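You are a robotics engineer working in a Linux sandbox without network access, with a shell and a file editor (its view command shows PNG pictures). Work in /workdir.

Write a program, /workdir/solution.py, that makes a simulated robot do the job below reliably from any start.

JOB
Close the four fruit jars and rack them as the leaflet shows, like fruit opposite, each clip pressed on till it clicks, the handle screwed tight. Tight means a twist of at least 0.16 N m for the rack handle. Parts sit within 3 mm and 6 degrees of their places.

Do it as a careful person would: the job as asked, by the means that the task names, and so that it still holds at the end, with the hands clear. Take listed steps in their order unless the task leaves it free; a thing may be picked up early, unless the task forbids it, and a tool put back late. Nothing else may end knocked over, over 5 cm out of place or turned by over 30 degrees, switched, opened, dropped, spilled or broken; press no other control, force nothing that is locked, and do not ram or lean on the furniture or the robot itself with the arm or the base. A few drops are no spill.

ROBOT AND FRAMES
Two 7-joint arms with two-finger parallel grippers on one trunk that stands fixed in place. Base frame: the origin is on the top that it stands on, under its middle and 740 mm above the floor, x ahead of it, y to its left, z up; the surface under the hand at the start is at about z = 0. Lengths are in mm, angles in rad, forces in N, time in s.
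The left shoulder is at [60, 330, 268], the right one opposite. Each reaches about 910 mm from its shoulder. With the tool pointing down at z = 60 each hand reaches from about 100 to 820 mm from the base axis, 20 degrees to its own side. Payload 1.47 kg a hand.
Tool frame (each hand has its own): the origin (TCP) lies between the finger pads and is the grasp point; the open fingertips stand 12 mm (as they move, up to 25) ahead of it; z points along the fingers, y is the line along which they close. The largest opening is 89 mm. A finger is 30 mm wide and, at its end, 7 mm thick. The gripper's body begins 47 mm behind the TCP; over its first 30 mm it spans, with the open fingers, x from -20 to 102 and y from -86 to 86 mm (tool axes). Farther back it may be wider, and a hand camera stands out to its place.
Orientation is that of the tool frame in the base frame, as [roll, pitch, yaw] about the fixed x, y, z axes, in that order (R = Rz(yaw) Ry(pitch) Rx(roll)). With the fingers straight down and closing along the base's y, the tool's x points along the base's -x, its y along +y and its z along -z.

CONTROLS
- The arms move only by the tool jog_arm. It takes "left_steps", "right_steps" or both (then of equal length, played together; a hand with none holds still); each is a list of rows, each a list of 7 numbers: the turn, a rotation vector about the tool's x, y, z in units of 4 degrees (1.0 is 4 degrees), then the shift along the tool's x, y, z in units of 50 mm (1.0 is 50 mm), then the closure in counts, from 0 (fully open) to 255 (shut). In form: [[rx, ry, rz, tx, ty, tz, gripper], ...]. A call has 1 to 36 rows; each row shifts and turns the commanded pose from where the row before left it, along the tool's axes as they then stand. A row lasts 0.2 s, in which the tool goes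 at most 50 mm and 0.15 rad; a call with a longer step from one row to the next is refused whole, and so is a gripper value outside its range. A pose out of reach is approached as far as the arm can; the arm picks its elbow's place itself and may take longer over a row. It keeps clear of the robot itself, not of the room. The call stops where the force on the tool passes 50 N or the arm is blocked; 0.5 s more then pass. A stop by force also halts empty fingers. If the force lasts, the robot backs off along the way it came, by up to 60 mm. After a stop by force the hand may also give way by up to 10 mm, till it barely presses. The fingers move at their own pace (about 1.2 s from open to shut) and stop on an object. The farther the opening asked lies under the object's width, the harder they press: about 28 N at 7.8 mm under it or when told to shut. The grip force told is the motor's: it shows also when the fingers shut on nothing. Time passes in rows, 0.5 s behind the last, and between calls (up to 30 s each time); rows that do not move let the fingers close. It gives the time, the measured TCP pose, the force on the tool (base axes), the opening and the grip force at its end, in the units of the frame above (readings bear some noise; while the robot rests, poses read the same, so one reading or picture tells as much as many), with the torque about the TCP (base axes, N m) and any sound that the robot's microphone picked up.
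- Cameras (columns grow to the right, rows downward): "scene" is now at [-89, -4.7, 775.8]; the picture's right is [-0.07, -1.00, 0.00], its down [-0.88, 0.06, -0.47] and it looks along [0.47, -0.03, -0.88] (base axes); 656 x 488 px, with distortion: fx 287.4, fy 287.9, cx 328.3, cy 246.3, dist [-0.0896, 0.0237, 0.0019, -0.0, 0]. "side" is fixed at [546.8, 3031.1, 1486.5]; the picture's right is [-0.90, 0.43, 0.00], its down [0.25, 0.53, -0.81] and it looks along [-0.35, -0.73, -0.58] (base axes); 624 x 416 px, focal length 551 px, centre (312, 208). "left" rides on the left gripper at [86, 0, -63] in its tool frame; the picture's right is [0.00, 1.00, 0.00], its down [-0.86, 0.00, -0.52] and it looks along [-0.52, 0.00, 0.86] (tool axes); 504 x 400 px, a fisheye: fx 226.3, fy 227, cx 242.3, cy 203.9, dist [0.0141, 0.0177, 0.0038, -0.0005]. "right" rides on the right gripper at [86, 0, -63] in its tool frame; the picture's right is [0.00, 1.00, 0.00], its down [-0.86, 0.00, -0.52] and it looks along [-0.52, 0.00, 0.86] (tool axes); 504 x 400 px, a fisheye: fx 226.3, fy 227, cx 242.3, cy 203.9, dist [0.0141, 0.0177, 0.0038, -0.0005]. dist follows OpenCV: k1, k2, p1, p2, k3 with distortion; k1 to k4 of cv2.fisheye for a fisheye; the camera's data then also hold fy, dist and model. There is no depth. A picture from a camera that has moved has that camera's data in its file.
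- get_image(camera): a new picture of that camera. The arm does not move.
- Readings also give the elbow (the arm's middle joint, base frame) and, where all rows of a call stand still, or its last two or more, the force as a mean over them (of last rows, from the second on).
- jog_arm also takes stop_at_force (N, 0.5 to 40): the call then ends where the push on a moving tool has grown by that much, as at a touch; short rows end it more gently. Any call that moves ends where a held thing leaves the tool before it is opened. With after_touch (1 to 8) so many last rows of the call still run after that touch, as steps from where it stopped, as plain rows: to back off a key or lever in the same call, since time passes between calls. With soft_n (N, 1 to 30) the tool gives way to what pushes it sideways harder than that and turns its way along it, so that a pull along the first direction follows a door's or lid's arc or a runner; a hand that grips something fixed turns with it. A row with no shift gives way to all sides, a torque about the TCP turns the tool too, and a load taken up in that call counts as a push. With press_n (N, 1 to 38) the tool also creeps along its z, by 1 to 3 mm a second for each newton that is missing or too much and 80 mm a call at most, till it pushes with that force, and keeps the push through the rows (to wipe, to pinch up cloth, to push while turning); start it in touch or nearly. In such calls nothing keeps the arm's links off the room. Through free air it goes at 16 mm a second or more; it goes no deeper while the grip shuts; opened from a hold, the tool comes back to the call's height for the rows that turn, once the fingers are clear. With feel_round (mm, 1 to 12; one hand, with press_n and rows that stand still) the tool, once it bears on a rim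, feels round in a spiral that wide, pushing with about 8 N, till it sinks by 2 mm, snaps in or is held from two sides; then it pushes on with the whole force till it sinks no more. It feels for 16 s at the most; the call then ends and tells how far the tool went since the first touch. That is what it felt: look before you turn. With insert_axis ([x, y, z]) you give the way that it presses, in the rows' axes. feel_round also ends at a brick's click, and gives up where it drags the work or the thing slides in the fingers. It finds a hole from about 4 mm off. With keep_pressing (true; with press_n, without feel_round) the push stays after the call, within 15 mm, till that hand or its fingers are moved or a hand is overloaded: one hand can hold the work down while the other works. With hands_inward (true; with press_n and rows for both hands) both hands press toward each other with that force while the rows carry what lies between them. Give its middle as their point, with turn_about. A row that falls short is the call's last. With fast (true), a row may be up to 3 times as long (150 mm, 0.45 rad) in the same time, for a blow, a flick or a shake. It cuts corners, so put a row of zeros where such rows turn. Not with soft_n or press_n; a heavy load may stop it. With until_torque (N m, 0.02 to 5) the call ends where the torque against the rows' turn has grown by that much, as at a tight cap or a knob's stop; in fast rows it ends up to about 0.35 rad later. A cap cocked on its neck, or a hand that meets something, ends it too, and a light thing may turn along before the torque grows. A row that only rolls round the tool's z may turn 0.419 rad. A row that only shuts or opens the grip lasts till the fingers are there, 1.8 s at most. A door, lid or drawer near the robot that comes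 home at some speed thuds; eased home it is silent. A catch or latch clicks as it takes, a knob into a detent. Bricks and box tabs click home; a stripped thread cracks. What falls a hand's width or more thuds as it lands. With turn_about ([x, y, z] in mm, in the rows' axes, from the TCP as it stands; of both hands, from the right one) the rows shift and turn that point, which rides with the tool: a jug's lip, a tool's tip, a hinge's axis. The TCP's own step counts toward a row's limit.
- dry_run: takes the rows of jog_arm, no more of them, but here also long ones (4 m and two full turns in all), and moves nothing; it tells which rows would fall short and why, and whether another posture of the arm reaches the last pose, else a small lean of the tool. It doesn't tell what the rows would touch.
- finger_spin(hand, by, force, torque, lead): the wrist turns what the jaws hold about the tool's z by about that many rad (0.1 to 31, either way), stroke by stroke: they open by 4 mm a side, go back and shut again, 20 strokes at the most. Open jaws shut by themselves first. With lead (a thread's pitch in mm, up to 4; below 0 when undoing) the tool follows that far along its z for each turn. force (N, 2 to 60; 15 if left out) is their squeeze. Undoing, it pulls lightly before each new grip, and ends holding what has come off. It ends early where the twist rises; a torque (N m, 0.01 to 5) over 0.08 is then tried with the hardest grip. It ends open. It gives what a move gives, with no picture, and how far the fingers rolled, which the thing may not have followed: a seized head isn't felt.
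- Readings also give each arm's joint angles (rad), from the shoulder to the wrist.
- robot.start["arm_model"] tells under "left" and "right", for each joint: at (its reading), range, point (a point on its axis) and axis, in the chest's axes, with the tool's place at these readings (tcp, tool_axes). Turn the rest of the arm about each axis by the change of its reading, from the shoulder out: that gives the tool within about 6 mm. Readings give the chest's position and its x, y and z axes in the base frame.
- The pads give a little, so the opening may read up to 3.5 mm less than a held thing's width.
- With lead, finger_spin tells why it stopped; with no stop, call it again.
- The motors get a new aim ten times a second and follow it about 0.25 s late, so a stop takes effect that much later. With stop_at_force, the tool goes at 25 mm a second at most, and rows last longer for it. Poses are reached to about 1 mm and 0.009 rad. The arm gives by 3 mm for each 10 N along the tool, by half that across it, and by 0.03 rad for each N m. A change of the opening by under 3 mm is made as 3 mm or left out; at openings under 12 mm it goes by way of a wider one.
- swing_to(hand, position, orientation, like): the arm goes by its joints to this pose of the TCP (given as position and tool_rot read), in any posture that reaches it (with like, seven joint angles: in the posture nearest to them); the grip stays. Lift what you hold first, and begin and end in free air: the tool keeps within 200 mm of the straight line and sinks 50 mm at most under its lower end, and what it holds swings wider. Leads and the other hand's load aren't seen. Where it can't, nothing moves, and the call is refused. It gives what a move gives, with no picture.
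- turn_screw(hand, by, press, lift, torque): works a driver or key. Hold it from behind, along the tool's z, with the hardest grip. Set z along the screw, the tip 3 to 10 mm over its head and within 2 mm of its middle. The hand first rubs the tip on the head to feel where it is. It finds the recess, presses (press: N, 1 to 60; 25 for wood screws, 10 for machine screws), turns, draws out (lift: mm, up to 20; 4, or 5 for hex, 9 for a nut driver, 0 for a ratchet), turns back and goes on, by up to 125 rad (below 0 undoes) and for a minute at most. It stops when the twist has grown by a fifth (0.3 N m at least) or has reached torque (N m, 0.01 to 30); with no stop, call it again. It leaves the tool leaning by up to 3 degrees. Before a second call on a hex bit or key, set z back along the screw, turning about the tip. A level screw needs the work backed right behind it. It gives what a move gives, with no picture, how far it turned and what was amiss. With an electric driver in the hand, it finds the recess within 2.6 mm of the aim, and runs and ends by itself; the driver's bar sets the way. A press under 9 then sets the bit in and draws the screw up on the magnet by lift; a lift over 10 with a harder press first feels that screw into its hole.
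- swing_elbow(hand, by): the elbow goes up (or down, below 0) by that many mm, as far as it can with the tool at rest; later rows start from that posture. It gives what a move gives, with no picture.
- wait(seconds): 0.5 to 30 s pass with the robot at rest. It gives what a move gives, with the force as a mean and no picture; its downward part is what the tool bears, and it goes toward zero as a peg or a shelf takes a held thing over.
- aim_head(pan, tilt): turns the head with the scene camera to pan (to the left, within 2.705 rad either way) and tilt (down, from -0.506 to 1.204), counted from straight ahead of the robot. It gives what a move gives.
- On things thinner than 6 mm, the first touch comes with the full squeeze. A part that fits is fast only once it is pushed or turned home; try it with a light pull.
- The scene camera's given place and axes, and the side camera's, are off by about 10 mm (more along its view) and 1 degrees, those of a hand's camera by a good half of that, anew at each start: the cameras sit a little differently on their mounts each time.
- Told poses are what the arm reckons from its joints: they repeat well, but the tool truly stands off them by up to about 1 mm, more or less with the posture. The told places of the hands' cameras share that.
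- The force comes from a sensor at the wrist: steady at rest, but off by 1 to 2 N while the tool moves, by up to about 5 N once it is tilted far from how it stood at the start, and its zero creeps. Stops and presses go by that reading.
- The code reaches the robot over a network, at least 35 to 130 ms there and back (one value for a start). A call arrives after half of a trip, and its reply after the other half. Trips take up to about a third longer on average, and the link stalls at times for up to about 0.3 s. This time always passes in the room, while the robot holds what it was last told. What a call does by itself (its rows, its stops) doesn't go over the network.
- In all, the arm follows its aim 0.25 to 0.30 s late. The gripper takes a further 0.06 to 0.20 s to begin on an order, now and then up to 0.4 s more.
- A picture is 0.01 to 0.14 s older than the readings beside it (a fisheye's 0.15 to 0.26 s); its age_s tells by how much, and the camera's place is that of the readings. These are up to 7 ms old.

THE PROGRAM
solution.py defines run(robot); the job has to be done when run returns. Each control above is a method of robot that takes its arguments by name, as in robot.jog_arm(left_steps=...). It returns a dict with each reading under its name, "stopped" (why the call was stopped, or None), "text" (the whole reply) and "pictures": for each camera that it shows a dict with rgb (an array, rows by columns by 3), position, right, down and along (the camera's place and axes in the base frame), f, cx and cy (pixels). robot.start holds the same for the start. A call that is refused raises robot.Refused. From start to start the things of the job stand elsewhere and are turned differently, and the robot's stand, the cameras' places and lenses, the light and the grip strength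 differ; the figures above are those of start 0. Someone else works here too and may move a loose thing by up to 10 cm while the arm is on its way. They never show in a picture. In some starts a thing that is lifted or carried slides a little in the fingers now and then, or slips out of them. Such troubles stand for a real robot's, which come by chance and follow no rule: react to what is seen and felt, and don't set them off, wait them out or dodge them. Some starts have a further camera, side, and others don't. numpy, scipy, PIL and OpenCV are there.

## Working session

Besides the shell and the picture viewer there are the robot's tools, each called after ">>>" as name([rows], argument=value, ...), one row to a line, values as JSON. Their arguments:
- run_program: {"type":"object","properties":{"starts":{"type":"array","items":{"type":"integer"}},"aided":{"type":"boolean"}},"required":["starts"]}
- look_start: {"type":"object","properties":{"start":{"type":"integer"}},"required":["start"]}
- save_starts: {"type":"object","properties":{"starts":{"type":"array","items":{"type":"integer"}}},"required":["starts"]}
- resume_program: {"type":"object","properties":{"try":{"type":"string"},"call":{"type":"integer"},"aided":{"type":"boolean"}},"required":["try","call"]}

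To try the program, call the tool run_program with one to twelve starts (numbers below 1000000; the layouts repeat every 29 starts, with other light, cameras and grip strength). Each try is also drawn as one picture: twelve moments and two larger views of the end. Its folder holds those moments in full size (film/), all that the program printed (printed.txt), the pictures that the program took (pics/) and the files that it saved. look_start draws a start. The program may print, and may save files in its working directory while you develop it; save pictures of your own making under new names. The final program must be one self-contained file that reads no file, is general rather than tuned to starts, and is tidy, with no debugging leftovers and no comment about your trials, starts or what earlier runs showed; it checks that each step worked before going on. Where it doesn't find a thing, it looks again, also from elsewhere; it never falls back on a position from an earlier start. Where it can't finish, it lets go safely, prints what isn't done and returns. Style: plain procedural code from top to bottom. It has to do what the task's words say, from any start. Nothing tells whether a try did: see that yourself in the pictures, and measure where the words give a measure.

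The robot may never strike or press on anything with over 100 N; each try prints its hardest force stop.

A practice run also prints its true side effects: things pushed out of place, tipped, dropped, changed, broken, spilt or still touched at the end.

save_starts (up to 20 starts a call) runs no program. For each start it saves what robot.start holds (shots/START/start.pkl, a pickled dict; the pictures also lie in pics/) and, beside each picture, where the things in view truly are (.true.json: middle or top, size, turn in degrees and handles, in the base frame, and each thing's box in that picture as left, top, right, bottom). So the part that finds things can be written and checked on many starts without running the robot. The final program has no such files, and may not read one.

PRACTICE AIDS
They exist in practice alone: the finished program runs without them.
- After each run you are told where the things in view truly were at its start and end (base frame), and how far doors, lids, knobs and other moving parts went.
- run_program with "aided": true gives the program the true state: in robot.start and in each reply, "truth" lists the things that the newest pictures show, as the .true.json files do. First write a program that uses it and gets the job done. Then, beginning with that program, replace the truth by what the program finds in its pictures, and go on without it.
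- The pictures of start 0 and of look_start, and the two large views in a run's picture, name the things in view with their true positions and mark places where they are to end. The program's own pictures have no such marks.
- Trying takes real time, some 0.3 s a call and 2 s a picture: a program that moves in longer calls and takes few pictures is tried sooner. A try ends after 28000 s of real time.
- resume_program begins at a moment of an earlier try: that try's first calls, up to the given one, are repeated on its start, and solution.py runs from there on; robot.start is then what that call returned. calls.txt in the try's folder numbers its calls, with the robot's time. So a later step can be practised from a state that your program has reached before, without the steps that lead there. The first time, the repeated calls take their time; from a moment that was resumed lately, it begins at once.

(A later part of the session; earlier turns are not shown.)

```bash
cd /workdir && cat src/p4_parts.py
```

```text
# ---------------------------------------------------------------- round parts

def greenness(view):
    return view["colour"][..., 1] / -0.2


def paleness(view):
    return view["colour"][..., 2] / -0.2


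def lid_green(view):
    return np.minimum(ramp(view["colour"][..., 1], -0.18, -0.28), ramp(view["colour"][..., 2], -0.6, -0.5))


def cherry_red(view):
    return np.minimum(ramp(view["colour"][..., 1], 0.1, 0.4), ramp(view["colour"][..., 2], -0.02, -0.15))


def plum_yellow(view):
    return np.minimum(ramp(view["colour"][..., 2], 0.15, 0.45), ramp(view["colour"][..., 1], 0.35, 0.2))


def ring_orange(view):
    return np.minimum(ramp(view["colour"][..., 1], 0.12, 0.5), ramp(view["colour"][..., 2], -0.2, -0.08))


def bar_blue(view):
    red, yellow = view["colour"][..., 1], view["colour"][..., 2]
    return np.minimum(ramp(yellow, -0.42, -0.62), ramp(red, -0.18, -0.3))


# Per kind: the colour that gives it away, the height of that, the radii it fills and those it leaves bare.
MARKS = {"cherry": (cherry_red, 62, (0, 17), (33, 46)), "plum": (plum_yellow, 62, (0, 17), (33, 46)),
         "lid": (lid_green, 10, (0, 25), (34, 44)), "ring": (ring_orange, 19, (23, 28), (0, 17))}
# Per kind, its round edges: a colour, whether that lies inside (1) or outside (-1), a weight, and the circles
# (radius, height) of which the edge is the outline (1) or the gap that they leave (-1).
FLANGE = (greenness, 1, 0.4, 1, [(29, 54), (29, 59), (22, 69)])
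MOUTH = [(19.5, 59.5), (19.5, 69)]
RIMS = {"cherry": [FLANGE, (cherry_red, 1, 0.6, -1, MOUTH)],
        "plum": [FLANGE, (plum_yellow, 1, 0.6, -1, MOUTH)],
        "lid": [(greenness, 1, 1.0, 1, [(28.3, 1), (28.3, 13.5)])],
        "ring": [(ring_orange, 1, 0.5, 1, [(28.5, 0), (28.5, 3)]), (ring_orange, -1, 0.5, -1, [(22.7, 0), (22.7, 3)])],
        "plate": [(paleness, 1, 1.0, 1, [(97, 0), (97, 5)])],
        "foot": [(paleness, 1, 1.0, 1, [(10.5, 12.5)])]}


def spot_round(views, kind):
    """Rough places of the loose parts of a kind, with scores, the likeliest first."""
    colour, height, filled, bare = MARKS[kind]
    grid = bench_grid((-60, 760), (-850, 700), 3, height)
    image = mosaic(views, colour, grid)
    score = (disc_mean(image, 3, *filled) - disc_mean(image, 3, *bare)) * on_bench(grid, 5)
    return peaks(score, grid, 0.2, 30)


def rim_score(views, rims, centre):
    """A function that tells how well these round edges fit the views for rows of (x, y, z)."""
    normals, probes = circle(1, 0, 60), []
    for view in views:
        for colour, inside, weight, outline, circles in rims:
            radii, heights = np.array(circles, float).T
            eye = camera_pose(view)[0] - centre - heights.mean() * UP
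            chosen = (outline * (radii - np.outer((normals @ eye - radii.mean()) / eye[2], heights))).argmax(1)
            edge = normals * radii[chosen, None] + heights[chosen, None] * UP
            blur = np.linalg.norm(eye) / 230
            sides = [np.concatenate([edge + normals * sign * k * blur for k in (1.0, 2.2)]) for sign in (-inside, inside)]
            probes.append((view, colour(view), *sides, weight / len(views)))

    def score(places):
        return sum(weight * mean_seen(np.clip(sample(view, places[:, None] + inner, image)
                                              - sample(view, places[:, None] + outer, image), -0.3, 1))
                   for view, image, inner, outer, weight in probes)

    return score


def best_views(views, centre, count):
    """The views that show what lies about a point best: from near by and with little in the way."""
    hidden = [np.isnan(sample(view, centre + circle(25, 0, 12))[:, 0]).mean() for view in views]
    costs = [np.linalg.norm(view["place"] - centre) * (1 + 2 * share) for view, share in zip(views, hidden)]
    return [views[i] for i in np.argsort(costs) if hidden[i] < 0.7][:count]


def fit_round(views, kind, start, reach, rise=0):
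    """A round part with the middle of its underside within reach of start, and a score for the fit."""
    views = best_views(views, start + 55 * UP * (kind in JARS), 3) or views[:1]
    at, score = best_fit(rim_score(views, RIMS[kind], start), start, (reach, reach, rise), (1.5, 1.5, 3))
    return {"kind": kind, "at": at, "score": score}


# ---------------------------------------------------------------- straight edges: the clips and the board

def edge_field(views, grid):
    """Per grid cell, how clearly edges run there in the views, with their doubled angle, as a complex number."""
    step = grid[1, 0, 0] - grid[0, 0, 0]
    total, weights = np.zeros(grid.shape[:2], np.complex64), np.zeros(grid.shape[:2], np.float32)
    for view in views:
        offset = camera_pose(view)[0] - grid
        distance = np.linalg.norm(offset, axis=-1)
        light = cv2.GaussianBlur(sample(view, grid)[..., 0], (0, 0), 0.5 / step)
        slope = (cv2.Sobel(light, -1, 0, 1) + 1j * cv2.Sobel(light, -1, 1, 0)) / (8 * step)
        size = np.abs(slope) + 1e-6
        weight = np.isfinite(size) * np.minimum(230 / distance, 1.2) ** 3 * (offset[..., 2] / distance) ** 2
        total += weight * np.nan_to_num(slope ** 2 * (1 / (size * (size + 0.03))))
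        weights += weight
    return ndimage.gaussian_filter(total / np.maximum(weights, 0.4), 0.7 / step)


def strokes(corners, z, mirrored=True):
    """A bent line as strokes: their points about 2 mm apart, and the doubled angle of their normal."""
    result = []
    for side in (1, -1) if mirrored else (1,):
        line = np.array([(side * x, y, z) for x, y in corners], float)
        for a, b in zip(line, line[1:]):
            count = max(int(apart(a, b) / 2), 2)
            result.append((a + (np.arange(count)[:, None] + 0.5) / count * (b - a),
                           -np.exp(2j * np.radians(bearing(b - a)))))
    return result


# A clip's own frame: its length along x. Lying, its hump points along y from the top plate at y = 0.
CLIP_LYING = strokes([(0, 13), (6.7, 12.5), (6.7, 0), (29.5, 0), (29.8, -26)], 16)
CLIP_STANDING = (strokes([(7, 8), (29.5, 8), (29.5, -8), (7, -8)], 29)
                 + strokes([(0, 8), (6.7, 8), (6.7, -8), (0, -8)], 41.5))
BOARD_EDGE = strokes([(85, 92), (85, -128), (0, -128)], 8) + strokes([(20, 92), (85, 92)], 8)


def stroke_score(views, model, centre, reach, step, lift=0):
    """A function that tells how well the strokes fit the views for rows of (x, y, yaw)."""
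    xs, ys = (centre[0] - reach, centre[0] + reach), (centre[1] - reach, centre[1] + reach)
    fields = {z: edge_field(views, bench_grid(xs, ys, step, z + lift)) for z in {p[0, 2] for p, _ in model}}
    lengths = np.sqrt([len(points) for points, _ in model])

    def score(poses):
        fits = []
        for points, normal in model:
            cells = (laid_out(points, poses)[..., :2] - (xs[0], ys[0])) / step
            edges = ndimage.map_coordinates(fields[points[0, 2]], cells.transpose(2, 0, 1), order=1).mean(1)
            fits.append((edges * np.conj(normal * np.exp(2j * np.radians(poses[:, 2])))).real)
        fits = np.array(fits)
        mean = lengths @ fits / lengths.sum()
        return 0.4 * mean + 0.6 * lengths @ np.minimum(fits, mean) / lengths.sum()

    return score


def spot_strokes(views, model, grid, yaws):
    """Poses (x, y, yaw) at which the strokes may lie in the grid, the likeliest first."""
    step = grid[1, 0, 0] - grid[0, 0, 0]
    heights = {points[0, 2] for points, _ in model}
    fields = {z: edge_field(views, grid + z * UP) for z in heights}
    half, scores = int(45 / step), []
    for yaw in yaws:
        score = 0
        for z in heights:
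            kernel = np.zeros((2 * half + 1, 2 * half + 1), np.complex64)
            for points, normal in model:
                cells = np.round(points @ turn(UP, yaw).T / step).astype(int) + half
                if points[0, 2] == z:
                    np.add.at(kernel, (cells[:, 0], cells[:, 1]), normal * np.exp(2j * np.radians(yaw)))
            score += sum(cv2.filter2D(part(fields[z]).copy(), -1, part(kernel).copy()) for part in (np.real, np.imag))
        scores.append(score / sum(len(points) for points, _ in model))
    best = np.max(scores, 0) * on_bench(grid, -15) * (np.linalg.norm(grid - world["rack"]["at"], axis=-1) > 100)
    cells = np.dstack([grid[..., :2], np.array(yaws)[np.argmax(scores, 0)]])
    return [cell for cell, _ in peaks(best, cells, 0.08, 10)]


def fit_clip(views, start, standing, reach, lift=0):
    """A clip near the pose start (x, y, yaw) and that far above the bench, as a part with a score."""
    near = best_views(views, at_height(start, lift + 16), 4) or views[:1]
    score = stroke_score(near, CLIP_STANDING if standing else CLIP_LYING, start, 50 + reach, 0.6, lift)
    best, fit = best_fit(score, start, (reach, reach, 2 * reach), (1.5, 1.5, 3))
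    return {"kind": "clip", "at": at_height(best, lift), "yaw": best[2], "standing": standing, "score": fit}


def clip_middle(clip):
    return clip["at"] - (0 if clip["standing"] else 7.5) * heading(clip["yaw"] + 90)


def spot_clips(views, xs, ys):
    """The clips that lie or stand within these bounds, the clearest first."""
    grid, found = bench_grid(xs, ys, 1.5), []
    for standing, model, yaws in ((False, CLIP_LYING, range(0, 360, 6)), (True, CLIP_STANDING, range(0, 180, 6))):
        found += [fit_clip(views, start, standing, 3.1) for start in spot_strokes(views, model, grid, yaws)[:16]]
    clips = []
    for clip in sorted(found, key=lambda clip: -clip["score"]):
        if all(apart(clip_middle(clip), clip_middle(known)) > 30 for known in clips):
            clips.append(clip)
    return clips


def fit_board(views, rings):
    """The board that four rings lie on in a square, as a part; None where they don't."""
    places = np.array([ring["at"] for ring in rings])
    if len(places) != 4 or np.ptp(np.linalg.norm(places - places.mean(0), axis=1)) > 15:
        return None
    middle = places.mean(0)
    yaw = np.degrees(np.angle(-(((places - middle) @ (1, 1j, 0)) ** 4).sum())) / 4
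    score = stroke_score(views, BOARD_EDGE, middle, 175, 1.5)
    fits = [best_fit(score, (*middle[:2], yaw + quarter), (4, 4, 0), (2, 2, 2), 1) for quarter in range(0, 360, 90)]
    best, _ = max(fits, key=lambda fit: fit[1])
    return {"kind": "board", "at": at_height(best, 0), "yaw": best[2]}


# ---------------------------------------------------------------- the handle

def blue_blob(view, near, reach):
    """The blue bar in the level plane through near: its middle there and its bearing, or None."""
    grid = bench_grid((near[0] - reach, near[0] + reach), (near[1] - reach, near[1] + reach), 0.7, near[2])
    blue = sample(view, grid, bar_blue(view))
    labels, count = ndimage.label(ndimage.binary_closing(blue > 0.4, iterations=3))
    if not count:
        return None
    blob = ndimage.binary_fill_holes(labels == np.bincount(labels.ravel())[1:].argmax() + 1)
    fringe = ndimage.binary_dilation(blob, iterations=2)
    cut = np.isnan(blue[fringe]).sum() > 25 or fringe.sum() > fringe[1:-1, 1:-1].sum()
    if cut or not 650 < blob.sum() * 0.49 < 2300:
        return None
    return grid[blob].mean(0), bearing(np.linalg.eigh(np.cov(grid[blob][:, :2].T))[1][:, 1])


def spot_handle(views):
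    """The handle as a part, whether it lies or stands; None if the views don't show it."""
    found = []
    for height in (10, 25, 60, 100, HANDLE_LENGTH):
        grid = bench_grid((-60, 760), (-850, 700), 3, height)
        blue = mean_seen(np.array([sample(view, grid, bar_blue(view)) for view in views]), 0, 2 / len(views))
        found += peaks(disc_mean(blue, 3, 0, 20) * on_bench(grid, -25), grid, 0.15, 40)[:2]
    for place, _ in sorted(found, key=lambda peak: -peak[1]):
        handle = fit_handle(views, place)
        if handle and handle["score"] > 0.12:
            return handle
    return None


def fit_handle(views, near):
    """The handle with its bar near that point, as a part; None unless two views show the bar."""
    blobs = [(view, blue_blob(view, near, 70)) for view in views]
    blobs = [(view, camera_pose(view)[0], *blob) for view, blob in blobs if blob]
    blobs = sorted(blobs, key=lambda blob: np.linalg.norm(blob[1] - near))[:4]
    if len(blobs) < 2:
        return None
    across = [(np.eye(3) - np.outer(unit(p - eye), unit(p - eye))) / np.sum((p - eye) ** 2) for _, eye, p, _ in blobs]
    steady = np.diag([0, 0, 2e-8])
    bar = np.linalg.solve(sum(across) + steady, sum(a @ blob[1] for a, blob in zip(across, blobs)) + steady @ near)
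    handle = {"kind": "handle", "at": bar, "yaw": blobs[0][3], "standing": bar[2] > HANDLE_LENGTH - 10, "score": 1.0}
    if handle["standing"]:
        return {**handle, "at": at_height(bar, HANDLE_LENGTH), "stem": -UP}
    lengths = np.arange(14, HANDLE_LENGTH - 1, 2.5)
    radii = np.where(lengths > HANDLE_LENGTH - 14, 10.5, 5)[:, None]

    def score(angles):
        yaw, pitch = np.radians(angles.T)
        stems = np.c_[np.cos(yaw) * np.cos(pitch), np.sin(yaw) * np.cos(pitch), np.sin(pitch)][:, None]
        line, total = bar + lengths[:, None] * stems, 0
        for view, eye, _, _ in blobs:
            sides, pale = unit(np.cross(stems, eye - line)), paleness(view)
            for sign in (-1, 1):
                inner, outer = (sample(view, line + sign * sides * (radii + k), pale) for k in (-1.6, 1.6))
                total += mean_seen(np.clip(inner - outer, -0.5, 1))
        return total / (2 * len(blobs)) - (line[:, -1, 2] < 5)

    fits = [best_fit(score, (handle["yaw"] + side, 0), (12, 30), (1.5, 1.5)) for side in (-90, 90)]
    (yaw, pitch), fit = max(fits, key=lambda fit: fit[1])
    return {**handle, "stem": heading(yaw) * np.cos(np.radians(pitch)) + UP * np.sin(np.radians(pitch)), "score": fit}


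# ---------------------------------------------------------------- what is in the way

def posts_of(part):
    """Upright cylinders (x, y, radius, top) that hold a part."""
    kind, (x, y, z) = part["kind"], part["at"]
    if kind == "rack":
        return [(x, y, 97, 19), (x, y, 11, STUD_TOP)] + [
            (*socket[:2], 29, SEATS[stack[-1]] + HEIGHTS[stack[-1]])
            for socket, stack in zip(sockets(), part["stacks"]) if stack]
    if kind == "board":
        return [(*(part["at"] + 96 * heading(part["yaw"] - 90))[:2], 5, 22)]
    if kind == "clip":
        model = CLIP_STANDING if part["standing"] else CLIP_LYING
        points = np.concatenate([points[::2] for points, _ in model]) @ turn(UP, part["yaw"]).T + part["at"]
        return [(px, py, 2.5, top) for px, py, top in points]
    if kind == "handle":
        bar = [(part["at"] + k * heading(part["yaw"]), 10) for k in range(-21, 22, 7)]
        stem = [(part["at"] + k * part["stem"], 6 if k < 120 else 12) for k in range(14, 130, 7)]
        return [(p[0], p[1], radius, p[2] + radius) for p, radius in bar + stem]
    return [(x, y, 29, z + HEIGHTS[kind])]


def solids_of(part):
    """The board and its rails as boxes, each the rows (normal, offset) of its faces."""
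    if part["kind"] != "board":
        return []
    normals = np.array([heading(part["yaw"] + quarter) for quarter in range(0, 360, 90)] + [UP])
    boxes = [(85, 92, 85, 128, 8)] + [(76, y + 4, 76, 4 - y, 16) for y in (-61, -29, 29, 61)]
    return [np.c_[normals, normals @ part["at"] + box] for box in boxes]


def bare_wood(view):
    """1 where a view shows the plain bench, 0 where it shows anything else."""
    light, red, yellow = cv2.split(cv2.GaussianBlur(np.nan_to_num(view["colour"]), (0, 0), 1.0))
    slope = np.hypot(cv2.Sobel(light, -1, 1, 0), cv2.Sobel(light, -1, 0, 1)) / 8
    thing = ((np.abs(red - 0.015) > 0.145) | (np.abs(yellow - 0.035) > 0.185) | (slope > 0.05)).astype(np.uint8)
    thing = cv2.morphologyEx(thing, cv2.MORPH_CLOSE, cv2.getStructuringElement(cv2.MORPH_ELLIPSE, (11, 11)))
    blank = cv2.dilate(np.isnan(view["colour"][..., 0]).astype(np.uint8), np.ones((9, 9))) > 0
    return np.where(blank, np.nan, 1 - thing).astype(np.float32)


def map_clutter(views, slack):
    """Carve out of the space over the bench all that some view sees through; the rest is clutter."""
    grid = bench_grid(*CLUTTER_AREA, CELL)
    corner, heights = grid[0, 0, :2], np.arange(CELL / 2, 290, CELL)
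    bare, hidden = (np.zeros((len(heights), *grid.shape[:2]), np.float32) for _ in range(2))
    posts = np.concatenate([FIXED_POSTS] + [posts_of(part) for part in world["parts"]])
    for view in views:
        eye = camera_pose(view)[0]
        image = sample(view, grid, bare_wood(view))
        image[ndimage.binary_dilation(image < 0.7, np.ones((2 * slack + 1,) * 2))] = 0
        known = ~on_bench(grid, 8) | (np.linalg.norm(grid - eye, axis=-1) > 1.9 * eye[2])
        for x, y, radius, top in posts:
            for scale in eye[2] / (eye[2] - np.linspace(0, min(top, eye[2] - 60), int(top / 20) + 2)):
                middle = eye[:2] + ((x, y) - eye[:2]) * scale
                known |= np.linalg.norm(grid[..., :2] - middle, axis=-1) < radius * scale + 8 + 2 * CELL * slack
        for planes in [planes for part in world["parts"] for planes in solids_of(part)]:
            known |= (grid @ planes[:4, :3].T - planes[:4, 3]).max(-1) < 14 + 2 * CELL * slack
        image[known & ~(image > 0.7)] = np.nan
        for level, z in enumerate(heights[heights < eye[2] - 40]):
            scale = eye[2] / (eye[2] - z)
            row, column = (corner - eye[:2]) * (scale - 1) / CELL
            seen = cv2.warpAffine(image, np.array([[scale, 0, column], [0, scale, row]]), image.shape[::-1],
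                                  flags=cv2.INTER_NEAREST | cv2.WARP_INVERSE_MAP, borderValue=np.nan)
            bare[level] += seen > 0.7
            hidden[level] += seen <= 0.7
    solid = (hidden >= 3) & (bare <= 0.15 * hidden) & on_bench(grid, 8)
    labels, _ = ndimage.label(ndimage.binary_dilation(solid), np.ones((3, 3, 3)))
    solid &= np.isin(labels, np.flatnonzero(np.bincount(labels[0].ravel()) >= 25))
    world["heights"] = (solid * (heights[:, None, None] + CELL / 2)).max(0)
    clear_clutter([])


def clear_clutter(parts):
    """Drop low clutter that has turned out to be these parts, and work out the distances to the rest."""
    grid, heights = bench_grid(*CLUTTER_AREA, CELL), world["heights"]
    for part in parts:
        for x, y, radius, top in posts_of(part):
            heights[(np.linalg.norm(grid[..., :2] - (x, y), axis=-1) < radius + 28) & (heights < top + 70)] = 0
    free = np.arange(0, 360, CELL) > heights[..., None] - 1e-3
    free[0, 0, 0] = False
    world["clutter"] = (ndimage.distance_transform_edt(free) * CELL - CELL / 2).astype(np.float32)
```

```bash
cd /workdir && cat src/p5_survey.py
```

```text
# ---------------------------------------------------------------- looking about

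def other(hand):
    return HANDS[hand == "left"]


def park(hand):
    """Hold a hand high up on its own side, out of the other's way."""
    side = 1 if hand == "left" else -1
    options = [{"p": np.array([x, side * y, 440.0]), "r": turn(UP, yaw) @ DOWN, "back": 0 * UP, "opening": OPEN,
                "cost": (x + 650 - y) / 150}
               for x in (60, 170, 280) for y in (360, 420, 500, 650) for yaw in range(0, 360, 60)
               if np.hypot(x - 60, y - 330) > 200]
    hover_at(hand, rank_poses(hand, options, least=35), "its resting place")
    state[hand]["rest"] = joints(hand)


def take_turn(hand):
    """Let this hand be the one that works; the other one rests."""
    if state["working"] != hand:
        park(other(hand))
        state["working"] = hand


def about(yaw, spread, cost=0.0):
    return [(yaw + change, cost + abs(change) / 40) for change in range(-spread, spread + 1, 20)]


def look_at(hand, target, distance, yaws, tilts=(10, 0, 20)):
    """A view of the target from about that far, in a list; empty where the arm can't get there."""
    take_turn(hand)
    options = []
    for yaw, yaw_cost in yaws:
        for rank, tilt in enumerate(tilts):
            r = turn(UP, yaw) @ DOWN @ turn((0, 1, 0), tilt)
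            options.append({"p": np.array(target) - r @ (distance * SIGHT_LINE + CAMERA_AT), "r": r, "back": 0 * UP,
                            "opening": reading(hand, "grip_width"), "cost": yaw_cost + 0.7 * rank})
    try:
        hover_at(hand, rank_poses(hand, options, least=12), "a viewpoint")
    except Trouble:
        return []
    return [take_view(hand)]


def look_round(hand, target, distance):
    """Views of a place from three sides."""
    return [blank_leaflets(view) for yaw in (180, 60, -60)
            for view in look_at(hand, target + 30 * heading(yaw), distance, about(yaw, 40), (10, 0, 20, -20, -35))]


def overview():
    """Views of the bench from above everything on it, each hand taking its own half."""
    far = 130 - world["bench"]["edge"]
    spots = {"left": [(240, 420), (430, 400), (430, 130), (230, 130)],
             "right": [(200, far), (500, far), (430, -130), (230, -130)]}
    views = []
    for hand in HANDS:
        grip(hand, OPEN)
        for x, y in spots[hand]:
            views += look_at(hand, (x, y, 0), 440, about(180, 60) + about(0, 60, 0.5))
    return views


def calibrate(hand):
    """Look at the empty rack from all round, and so learn how the hand's camera sits."""
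    rack, views = world["rack"], []
    for yaw, aside, distance, tilts in ((180, 60, 230, (10, 20)), (110, -70, 260, (0, 10)), (30, 0, 200, (20, 10)),
                                        (-50, 70, 260, (0, 10)), (-120, -50, 220, (20, 10))):
        views += look_at(hand, rack["at"] + aside * heading(yaw + 90), distance, about(yaw, 40), tilts + (-20, -35))
    if not views:
        raise Trouble("the rack is out of this hand's sight")
    found, _ = fit_holes(views[0], (*rack["at"][:2], 0), (25, 25, 45))
    for _ in range(2):
        state[hand]["mount"], found, misfit = fit_mount(views, found)
    if misfit > 0.6:
        state[hand]["mount"] = np.zeros(6)
        raise Trouble("the views of the rack don't agree")
    rack.update(at=at_height(found, 0), yaw=found[2])
    return views


# ---------------------------------------------------------------- keeping track of the parts

def parts_of(kind):
    return [part for part in world["parts"] if part["kind"] == kind]


def forget(*parts):
    world["parts"] = [known for known in world["parts"] if not any(known is part for part in parts)]


def still_needed(kind):
    return (2 if kind in JARS else 4) - sum(stack.count(kind) for stack in world["rack"]["stacks"])


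def in_rack(part):
    return any(apart(part["at"], socket) < 35 and stack for socket, stack in zip(sockets(), world["rack"]["stacks"]))


def find_rounds(views, kind):
    """The loose round parts of a kind that the views show, the clearest first."""
    found = []
    for place, _ in spot_round(views, kind)[:9]:
        part = fit_round(views, kind, at_height(place, 12 * (kind == "ring")), 8, 12 * (kind == "ring"))
        if part["score"] > 0.25 and not in_rack(part) and all(apart(part["at"], f["at"]) > 30 for f in found):
            found.append(part)
    return sorted(found, key=lambda part: -part["score"])[:still_needed(kind)]


def take_stock(views):
    """Work out anew from views of the whole bench where the loose parts, bar the clips, and the clutter are."""
    views = [blank_leaflets(view) for view in views]
    forget(*(part for kind in (*MARKS, "handle") for part in parts_of(kind)))
    for kind in MARKS:
        world["parts"] += find_rounds(views, kind)
    found = [spot_handle(views)] + ([] if parts_of("board") else [fit_board(views, parts_of("ring"))])
    world["parts"] += [part for part in found if part]
    map_clutter(views, 0)


def see_rack(views, reach):
    """Refit the rack's pose near where it was; tells whether the views show it there."""
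    rack = world["rack"]
    plate = rim_score(views, RIMS["plate"], rack["at"])
    centre, clear = best_fit(plate, rack["at"], (reach, reach, 0), (2, 2, 2), 1)
    if clear < 0.2:
        return False
    empty = [hole for k, stack in enumerate(rack["stacks"]) if not stack for hole in HOLES[5 * k:5 * k + 5]]
    holes = [hole_score(view, np.array(empty)) for view in views if empty]
    tops = [(k, stack[:3][-1]) for k, stack in enumerate(rack["stacks"]) if stack]
    rims = [(at_height(SOCKETS[k], SEATS[kind])[None], rim_score(views, RIMS[kind], sockets()[k])) for k, kind in tops]

    def score(poses):
        return (plate(poses * (1, 1, 0)) + sum(fit(poses) for fit in holes) * len(empty) / 10 / len(views)
                + sum(fit(laid_out(seat, poses)[:, 0]) for seat, fit in rims) / 4)

    best, _ = best_fit(score, (*centre[:2], rack["yaw"]), (2, 2, 2 * reach), (1, 1, 2))
    rack.update(at=at_height(best, 0), yaw=best[2])
    return True


def find_rack(views):
    """Put the rack where these views show it, wherever that is."""
    place = spot_rack(views)
    if place is None:
        raise Trouble("the rack doesn't show")
    world["rack"]["at"] = at_height(place, 0)


def survey():
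    """Map the room, find the rack, learn how the cameras sit, and find the parts."""
    views = overview()
    map_room(views)
    find_rack(views)
    map_clutter([blank_leaflets({**view, "colour": view["colour"].copy()}) for view in views], 1)
    for hand in HANDS[::-1]:
        if not state[hand]["mount"].any():
            calibrate(hand)
    map_room(views)
    take_stock(views)


def survey_clips(xs, ys):
    """Look closely at a stretch of the bench for the clips, which hardly show from afar."""
    views = []
    for row, y in enumerate(np.linspace(*ys, int((ys[1] - ys[0]) / 190) + 2)):
        for x in np.linspace(*xs, int((xs[1] - xs[0]) / 200) + 2)[::(-1) ** row]:
            if on_bench(np.array([x, y, 0]), -40):
                views += look_at("right" if y < 150 else "left", (x, y, 0), 230, [(a, 0) for a in range(0, 360, 30)])
    note_clips([blank_leaflets(view) for view in views], (xs[0] - 170, xs[1] + 170), (ys[0] - 120, ys[1] + 150))


def note_clips(views, xs, ys):
    """Add the clips that the views show within these bounds to the known parts."""
    for clip in spot_clips(views, xs, ys):
        known = [apart(clip_middle(clip), clip_middle(part)) < 30 for part in parts_of("clip")]
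        if clip["score"] > 0.28 and not any(known) and len(known) < still_needed("clip"):
            world["parts"].append(clip)
    clear_clutter(parts_of("clip"))


def search_for(kind, thorough):
    """Look for loose parts of a kind where none is known."""
    if kind != "clip":
        views = overview()
        if not see_rack(best_views(views, world["rack"]["at"], 3), 10):
            find_rack(views)
        take_stock(views)
        return
    survey_clips((170, 540), (90 - world["bench"]["edge"], -150))
    if thorough or not parts_of("clip"):
        survey_clips((170, 500), (40, 400))


def search_near(hand, place, kind):
    """Look round a place for a part that is no longer where it was."""
    views = look_round(hand, at_height(place, 0), 240 if kind == "clip" else 330)
    if views and kind == "clip":
        note_clips(views, (place[0] - 170, place[0] + 170), (place[1] - 170, place[1] + 170))
    elif views:
        found = [spot_handle(views)] if kind == "handle" else find_rounds(views, kind)
        for part in found:
            if part and apart(part["at"], place) < 250 and all(
                    apart(part["at"], known["at"]) > 30 for known in parts_of(kind)):
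                world["parts"].append(part)
                clear_clutter([part])
```

```bash
cd /workdir && cat src/p6_carry.py
```

```text
# ---------------------------------------------------------------- grips

def frame_of(part):
    """A part's own frame: the middle of its underside and its axes, as if it stood upright."""
    if part["kind"] == "handle":
        y = unit(np.cross(-part["stem"], heading(part["yaw"])))
        return part["at"] + HANDLE_LENGTH * part["stem"], np.array([np.cross(y, -part["stem"]), y, -part["stem"]]).T
    rot = turn(UP, part.get("yaw", 0))
    if part["kind"] == "clip" and not part["standing"]:
        return part["at"] - CLIP_LEG * rot[:, 1] + 8 * UP, rot @ turn((1, 0, 0), -90)
    return part["at"], rot


def part_at(kind, at, rot):
    """The part whose own frame is (at, rot), set down on the bench."""
    part = {"kind": kind, "at": at_height(at, 0), "yaw": bearing(rot[:, 0]), "standing": rot[2, 2] > 0.7}
    if kind == "handle":
        part.update(at=at + HANDLE_LENGTH * rot[:, 2], stem=-rot[:, 2])
    elif not part["standing"]:
        part.update(at=at_height(at + CLIP_LEG * rot[:, 2], 0), yaw=bearing(rot[:, 2]) - 90)
    return part


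def balls_of(kind):
    """A part as balls (x, y, z, radius) in its own frame."""
    if kind == "handle":
        return np.array([(x, 0, HANDLE_LENGTH, 11) for x in range(-24, 25, 12)]
                        + [(0, 0, z, 13 if z < 15 else 7) for z in range(9, 126, 9)])
    if kind == "clip":
        return np.array([(x, 0, 27, 9) for x in range(-28, 29, 8)] + [(0, 0, 36, 10)]
                        + [(x, 0, z, 9) for x in (-29, 29) for z in (7, 17)])
    rings = {"ring": [(25.5, 1.5, 20, 5)], "lid": [(22, 7, 12, 9), (9, 7, 4, 10)]}.get(
        kind, [(20, 8, 10, 9), (0, 30, 1, 29), (22, 59, 12, 10), (0, 52, 1, 22)])
    return np.concatenate([np.c_[circle(radius, z, count), np.full(count, size)] for radius, z, count, size in rings])


def pinches(tip, closing, approach, size, opening, cost, floor=1.2, **more):
    """The two ways of shutting the fingers on something of that size, their tips' middle at tip or above the floor."""
    options = []
    for y in (closing, -closing):
        r = np.array([np.cross(y, approach), y, approach]).T
        lowest = tip[2] - 15 * abs(r[2, 0]) - (opening / 2 + 7) * abs(r[2, 1])
        p = tip - approach * (tip_reach(size) + max(0, floor - lowest) / -approach[2])
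        options.append({"p": p, "r": r, "back": -HOVER * approach, "size": size, "opening": opening, "cost": cost,
                        "rests": False, "final": True, **more})
    return options


def round_grips(part):
    """Jars are taken by the flange, lids by the rim, and rings by their wall."""
    options, at = [], part["at"]
    for yaw in range(0, 360 if part["kind"] == "ring" else 180, 15):
        across = heading(yaw)
        if part["kind"] == "ring":
            options += pinches(at + 23.2 * across, across, -UP, 10.4, 22, 0, 0, rests=True)
            continue
        for tilt in (0, -15, 15, -30, 30, -42, 42):
            approach = turn(across, tilt) @ -UP
            if part["kind"] == "lid":
                tip = at + 3.2 * UP + 9 * unit(approach * (1, 1, 0)) + 15 * abs(np.sin(np.radians(tilt))) * UP
            else:
                tip = at + 57 * UP + 16.3 * approach
            for opening in (76, 67):
                options += pinches(tip, across, approach, 56.8, opening, abs(tilt) / 15 + (76 - opening) / 12)
    return options


def clip_grips(clip):
    """A standing clip is pressed on by its hump, from above; the other grips serve to stand it up or shift it."""
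    options, at = [], clip["at"]
    along, legs = heading(clip["yaw"]), heading(clip["yaw"] - 90)
    if clip["standing"]:
        options += pinches(at + 29.3 * UP, along, -UP, 14.8, 28, 0, rests=True)
        for tilt in range(-45, 46, 15):
            options += pinches(at + 30 * UP, along, turn(along, tilt) @ -UP, 14.8, 26, 1, 30, final=False)
            options += pinches(at + 24 * UP, legs, turn(legs, tilt) @ -UP, 16, 28, 1, final=False)
        return options
    for tilt in (30, 22, 40, 15, 0, -15, -30, -40):
        cos, sin = np.cos(np.radians(tilt)), np.sin(np.radians(tilt))
        approach, height = sin * legs - cos * UP, (1.2 + 15 * abs(sin)) * UP
        for opening in (78, 72):
            cost = abs(tilt - 30) / 25 + (78 - opening) / 6
            options += pinches(at + (27 - 15 * cos) * legs + height, along, approach, 64.4, opening, cost)
        if -15 <= tilt <= 22:
            back = 2 + 15 * cos + 16 * max(-sin, 0) / cos
            options += pinches(at - back * legs + height, along, approach, 14.8, 26, 3.5)
        options += pinches(at - 6.5 * legs + height, legs, sin * along - cos * UP, 13.5, 26, 2 + abs(tilt) / 30,
                           final=False)
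    return options


def handle_grips(handle):
    """A standing handle is taken by its bar from above, a lying one by its stem."""
    at, rot = frame_of(handle)
    if handle["standing"]:
        return pinches(handle["at"] - 20.4 * UP, rot[:, 1], -UP, 18.4, 44, 0)
    options, stem = [], rot[:, 2]
    for roll in (0, -15, 15, -30, 30, -45, 45):
        closing = turn(stem, roll) @ unit(np.cross(UP, stem))
        for pitch in (30, 15, 0, -20, -40):
            approach = turn(closing, pitch) @ np.cross(closing, stem)
            for length in (90, 70, 50, 35):
                for depth in (7, 3):
                    cost = abs(roll) / 25 + (30 - pitch) / 30 + (90 - length) / 30 + (7 - depth) / 5
                    grips = pinches(at + length * stem + depth * approach, closing, approach, 10, 22, cost)
                    options += [o for o in grips if (o["p"] - at - length * stem) @ approach > -23.5]
    return options


def grips_of(part):
    return {"clip": clip_grips, "handle": handle_grips}.get(part["kind"], round_grips)(part)


def as_load(part, option, p, r):
    """How a part sits in a tool that has shut on it at the pose (p, r)."""
    at, rot = frame_of(part)
    load = {"kind": part["kind"], "size": option["size"], "opening": option["opening"], "level": part["kind"] in JARS}
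    return seated(load, (at - p) @ r, r.T @ rot)


def seated(load, at, rot):
    balls = balls_of(load["kind"])
    return {**load, "at": at, "rot": rot, "balls": np.c_[at + balls[:, :3] @ rot.T, balls[:, 3]]}


# ---------------------------------------------------------------- places

def all_round(at, rot, cost=0.0, step=30):
    """A place (at, rot, cost) for a part, turned every way about the upright."""
    return [(at, turn(UP, yaw) @ rot, cost) for yaw in range(0, 360, step)]


def free_spots(part, upright):
    """Places on the bare bench within easy reach, for a part as it lies or stood upright."""
    grid = bench_grid((140, 560), (-520, 380), 20, 15).reshape(-1, 3)
    room = 55 + gap_to_room(grid[:, None], np.array([55.0]), [part])
    reach = {side: np.linalg.norm(grid[:, :2] - (60, side * 330), axis=1) for side in (-1, 1)}
    cost = ((95 - room) / 10 + np.linalg.norm(grid - world["rack"]["at"], axis=1) / 250
            + sum(weight * (np.maximum(0, reach[side] - 540) + np.maximum(0, 280 - reach[side])) / 60
                  for side, weight in ((-1, 1.0), (1, 0.3))))
    spots = []
    for i in np.argsort(cost):
        if room[i] > 45 and on_bench(grid[i], 50) and all(apart(grid[i], spot) > 70 for spot, _ in spots):
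            spots.append((grid[i], cost[i]))
    at, rot = (0 * UP, np.eye(3)) if upright else frame_of(part)
    if part["kind"] == "handle" and not upright:
        rot, at = Rotation.align_vectors([unit(rot[:, 2] * (1, 1, 0))], [rot[:, 2]])[0].as_matrix() @ rot, 10 * UP
    middle = balls_of(part["kind"])[:, :3].mean(0) * (0, 0, 1)
    return [(at_height(spot - turned @ middle, at[2] if part["kind"] != "ring" else 0), turned, cost)
            for spot, cost in spots[:6] for _, turned, _ in all_round(at, rot)]


def put_options(load, places, skip=()):
    """The tool poses that hold the load a little above each of the places, where it has room."""
    options = []
    for number, (at, rot, cost) in enumerate(places):
        r = rot @ load["rot"].T
        options.append({"p": at - r @ load["at"] + 8 * UP, "r": r, "back": (HOVER - 8) * UP, "cost": cost,
                        "opening": load["opening"], "place": number})
    if not options:
        return []
    p, r = (np.array([option[key] for option in options]) for key in "pr")
    room = gap_to_room(*place_balls(load["balls"], p, r), [world["rack"], *skip])
    return [option for option, gap in zip(options, room) if gap > 8]


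def plan_pick(part, places, final):
    """The hand, and its grips best first, that can take a part and put it at one of the places."""
    grips = [option for option in grips_of(part) if option["final"] or not final]
    skip = [part] + (parts_of("board") if part["kind"] == "ring" else [])
    plans = []
    for hand in sorted(HANDS, key=lambda hand: hand != state["working"]):
        if not state[hand]["mount"].any() or (plans and plans[0][2] < 4):
            continue
        good, puts = [], {}
        for option in rank_poses(hand, grips, skip):
            if option["number"] not in puts and len(puts) < (4 if good else 12):
                load = as_load(part, option, option["p"], option["r"])
                puts[option["number"]] = rank_poses(hand, put_options(load, places, [part]), [part], most=24)
            if puts.get(option["number"]):
                good.append({**option, "cost": option["cost"] + puts[option["number"]][0]["cost"] / 2})
        if good:
            good.sort(key=lambda option: option["cost"])
            plans.append((hand, good, good[0]["cost"] + (hand != state["working"])))
    return min(plans, key=lambda plan: plan[2])[:2] if plans else None


# ---------------------------------------------------------------- picking up and setting down

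def see_again(view, part):
    """The part as a close view shows it, near where it was thought to be; None if it isn't there."""
    kind = part["kind"]
    if kind == "clip":
        seen = fit_clip([view], (*part["at"][:2], part["yaw"]), part["standing"], 6)
        return seen if seen["score"] > 0.2 else None
    if kind != "handle":
        seen = fit_round([view], kind, part["at"], 12, 6 * (kind == "ring"))
        return seen if seen["score"] > 0.25 else None
    bar = blue_blob(view, part["at"], 50)
    if bar is None or apart(bar[0], part["at"]) > 12:
        return None
    if not part["standing"]:
        return part if apart(bar[0], part["at"]) < 4 else None
    foot = fit_round([view], "foot", at_height(bar[0], 0), 4.6)
    yaw = part["yaw"] + (bar[1] - part["yaw"] + 90) % 180 - 90
    return {**part, "at": at_height((foot["at"] if foot["score"] > 0.4 else bar[0]), HANDLE_LENGTH), "yaw": yaw}


def check_grip(hand):
    load = state[hand]["load"]
    if abs(reading(hand, "grip_width") - load["size"]) > 3.5:
        raise Trouble(f"the {load['kind']} isn't in the fingers")


def pick(hand, part, grips):
    """Take a part with the first of the grips that can be reached, after a last look at it."""
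    take_turn(hand)
    grip(hand, grips[0]["opening"])
    option = hover_at(hand, grips, f"the {part['kind']}")
    if part["kind"] == "handle" and part["standing"]:
        grip(hand, OPEN)
    seen = see_again(take_view(hand), part)
    if seen is None:
        forget(part)
        search_near(hand, part["at"], part["kind"])
        raise Trouble(f"the {part['kind']} isn't where it was")
    (old_at, old_rot), (at, rot) = frame_of(part), frame_of({**part, **seen, "yaw": seen.get("yaw", part.get("yaw", 0))})
    part.update(seen)
    p, r = at + rot @ old_rot.T @ (option["p"] - old_at), rot @ old_rot.T @ option["r"]
    if np.linalg.norm(p - option["p"]) > option["gap"] + 3:
        raise Trouble(f"the {part['kind']} has moved")
    if state[hand]["opening"] != option["opening"]:
        grip(hand, option["opening"])
    state["retreat"] = p + option["back"]
    glide(hand, p + option["back"], r)
    settle(hand, p - 7 * r[:, 2], r)
    if feel(hand, (12 if option["rests"] else 7) * r[:, 2], 3):
        shift(hand, -0.4 * r[:, 2])
    if (pose(hand)[0] - p) @ r[:, 2] < (-5 if option["rests"] else -3):
        raise Trouble(f"the fingers landed on the {part['kind']}")
    grip(hand, 0)
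    forget(part)
    state[hand]["load"] = as_load(part, option, *((p, r) if option["rests"] else pose(hand)))
    check_grip(hand)
    shift(hand, option["back"], step=12.0)
    state["retreat"] = None
    check_grip(hand)


def carry_to(hand, places, what, extra_cost=lambda q: 0):
    """Bring the load over the best of the places, and return that place's number."""
    ranked = rank_poses(hand, put_options(state[hand]["load"], places))
    option = hover_at(hand, sorted(ranked, key=lambda option: option["cost"] + extra_cost(option["q"])), what)
    check_grip(hand)
    return option["place"]


def lower(hand, at, rot, clear, slack, search=()):
    """Lower the load from clear above its place until it rests there; where it lands high, try beside that."""
    load = state[hand]["load"]
    r = rot @ load["rot"].T
    for aside in [0 * UP, *search]:
        p = at + aside - r @ load["at"]
        state["retreat"] = p + HOVER * UP
        glide(hand, at_height(p, max(state[hand]["aim"][0][2], p[2] + clear)), r)
        settle(hand, p + clear * UP, r, load["at"])
        check_grip(hand)
        touched = feel(hand, -(clear + 5) * UP, 2.5)
        if not touched:
            raise Trouble(f"the {load['kind']} finds nothing to rest on")
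        if pose(hand)[0][2] - p[2] < slack:
            return
    raise Trouble(f"the {load['kind']} won't go down into its place")


def let_go(hand, opening):
    """Open the fingers and draw them back along their own line."""
    state[hand]["load"] = None
    grip(hand, opening)
    shift(hand, -HOVER * state[hand]["aim"][1][:, 2], step=12.0)
    state["retreat"] = None


def set_down(hand, places):
    """Put the load on the bench at one of the places; it is a known part again."""
    load = state[hand]["load"]
    at, rot, _ = places[carry_to(hand, places, "a free spot")]
    take_view(hand)
    lower(hand, at, rot, 10, 8)
    p, r = pose(hand)
    part = part_at(load["kind"], p + r @ load["at"], r @ load["rot"])
    if part["kind"] == "handle":
        grip(hand, load["size"] + 5)
    let_go(hand, load["opening"] + 14 * (part["kind"] == "handle"))
    world["parts"].append(part)
    return part


def fetch(part, places):
    """Pick up a part so that it can be put at one of the places, by way of a free spot if need be."""
    for _ in range(3):
        goal = places if part.get("standing", True) else free_spots(part, True)
        plan = plan_pick(part, goal, True)
        if not plan:
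            goal = free_spots(part, False)
            plan = plan_pick(part, goal, False)
        if not plan:
            raise Trouble(f"no hand can take the {part['kind']}")
        pick(plan[0], part, plan[1])
        if goal is places:
            return plan[0]
        part = set_down(plan[0], goal)
    raise Trouble(f"the {part['kind']} can't be brought to its place")
```

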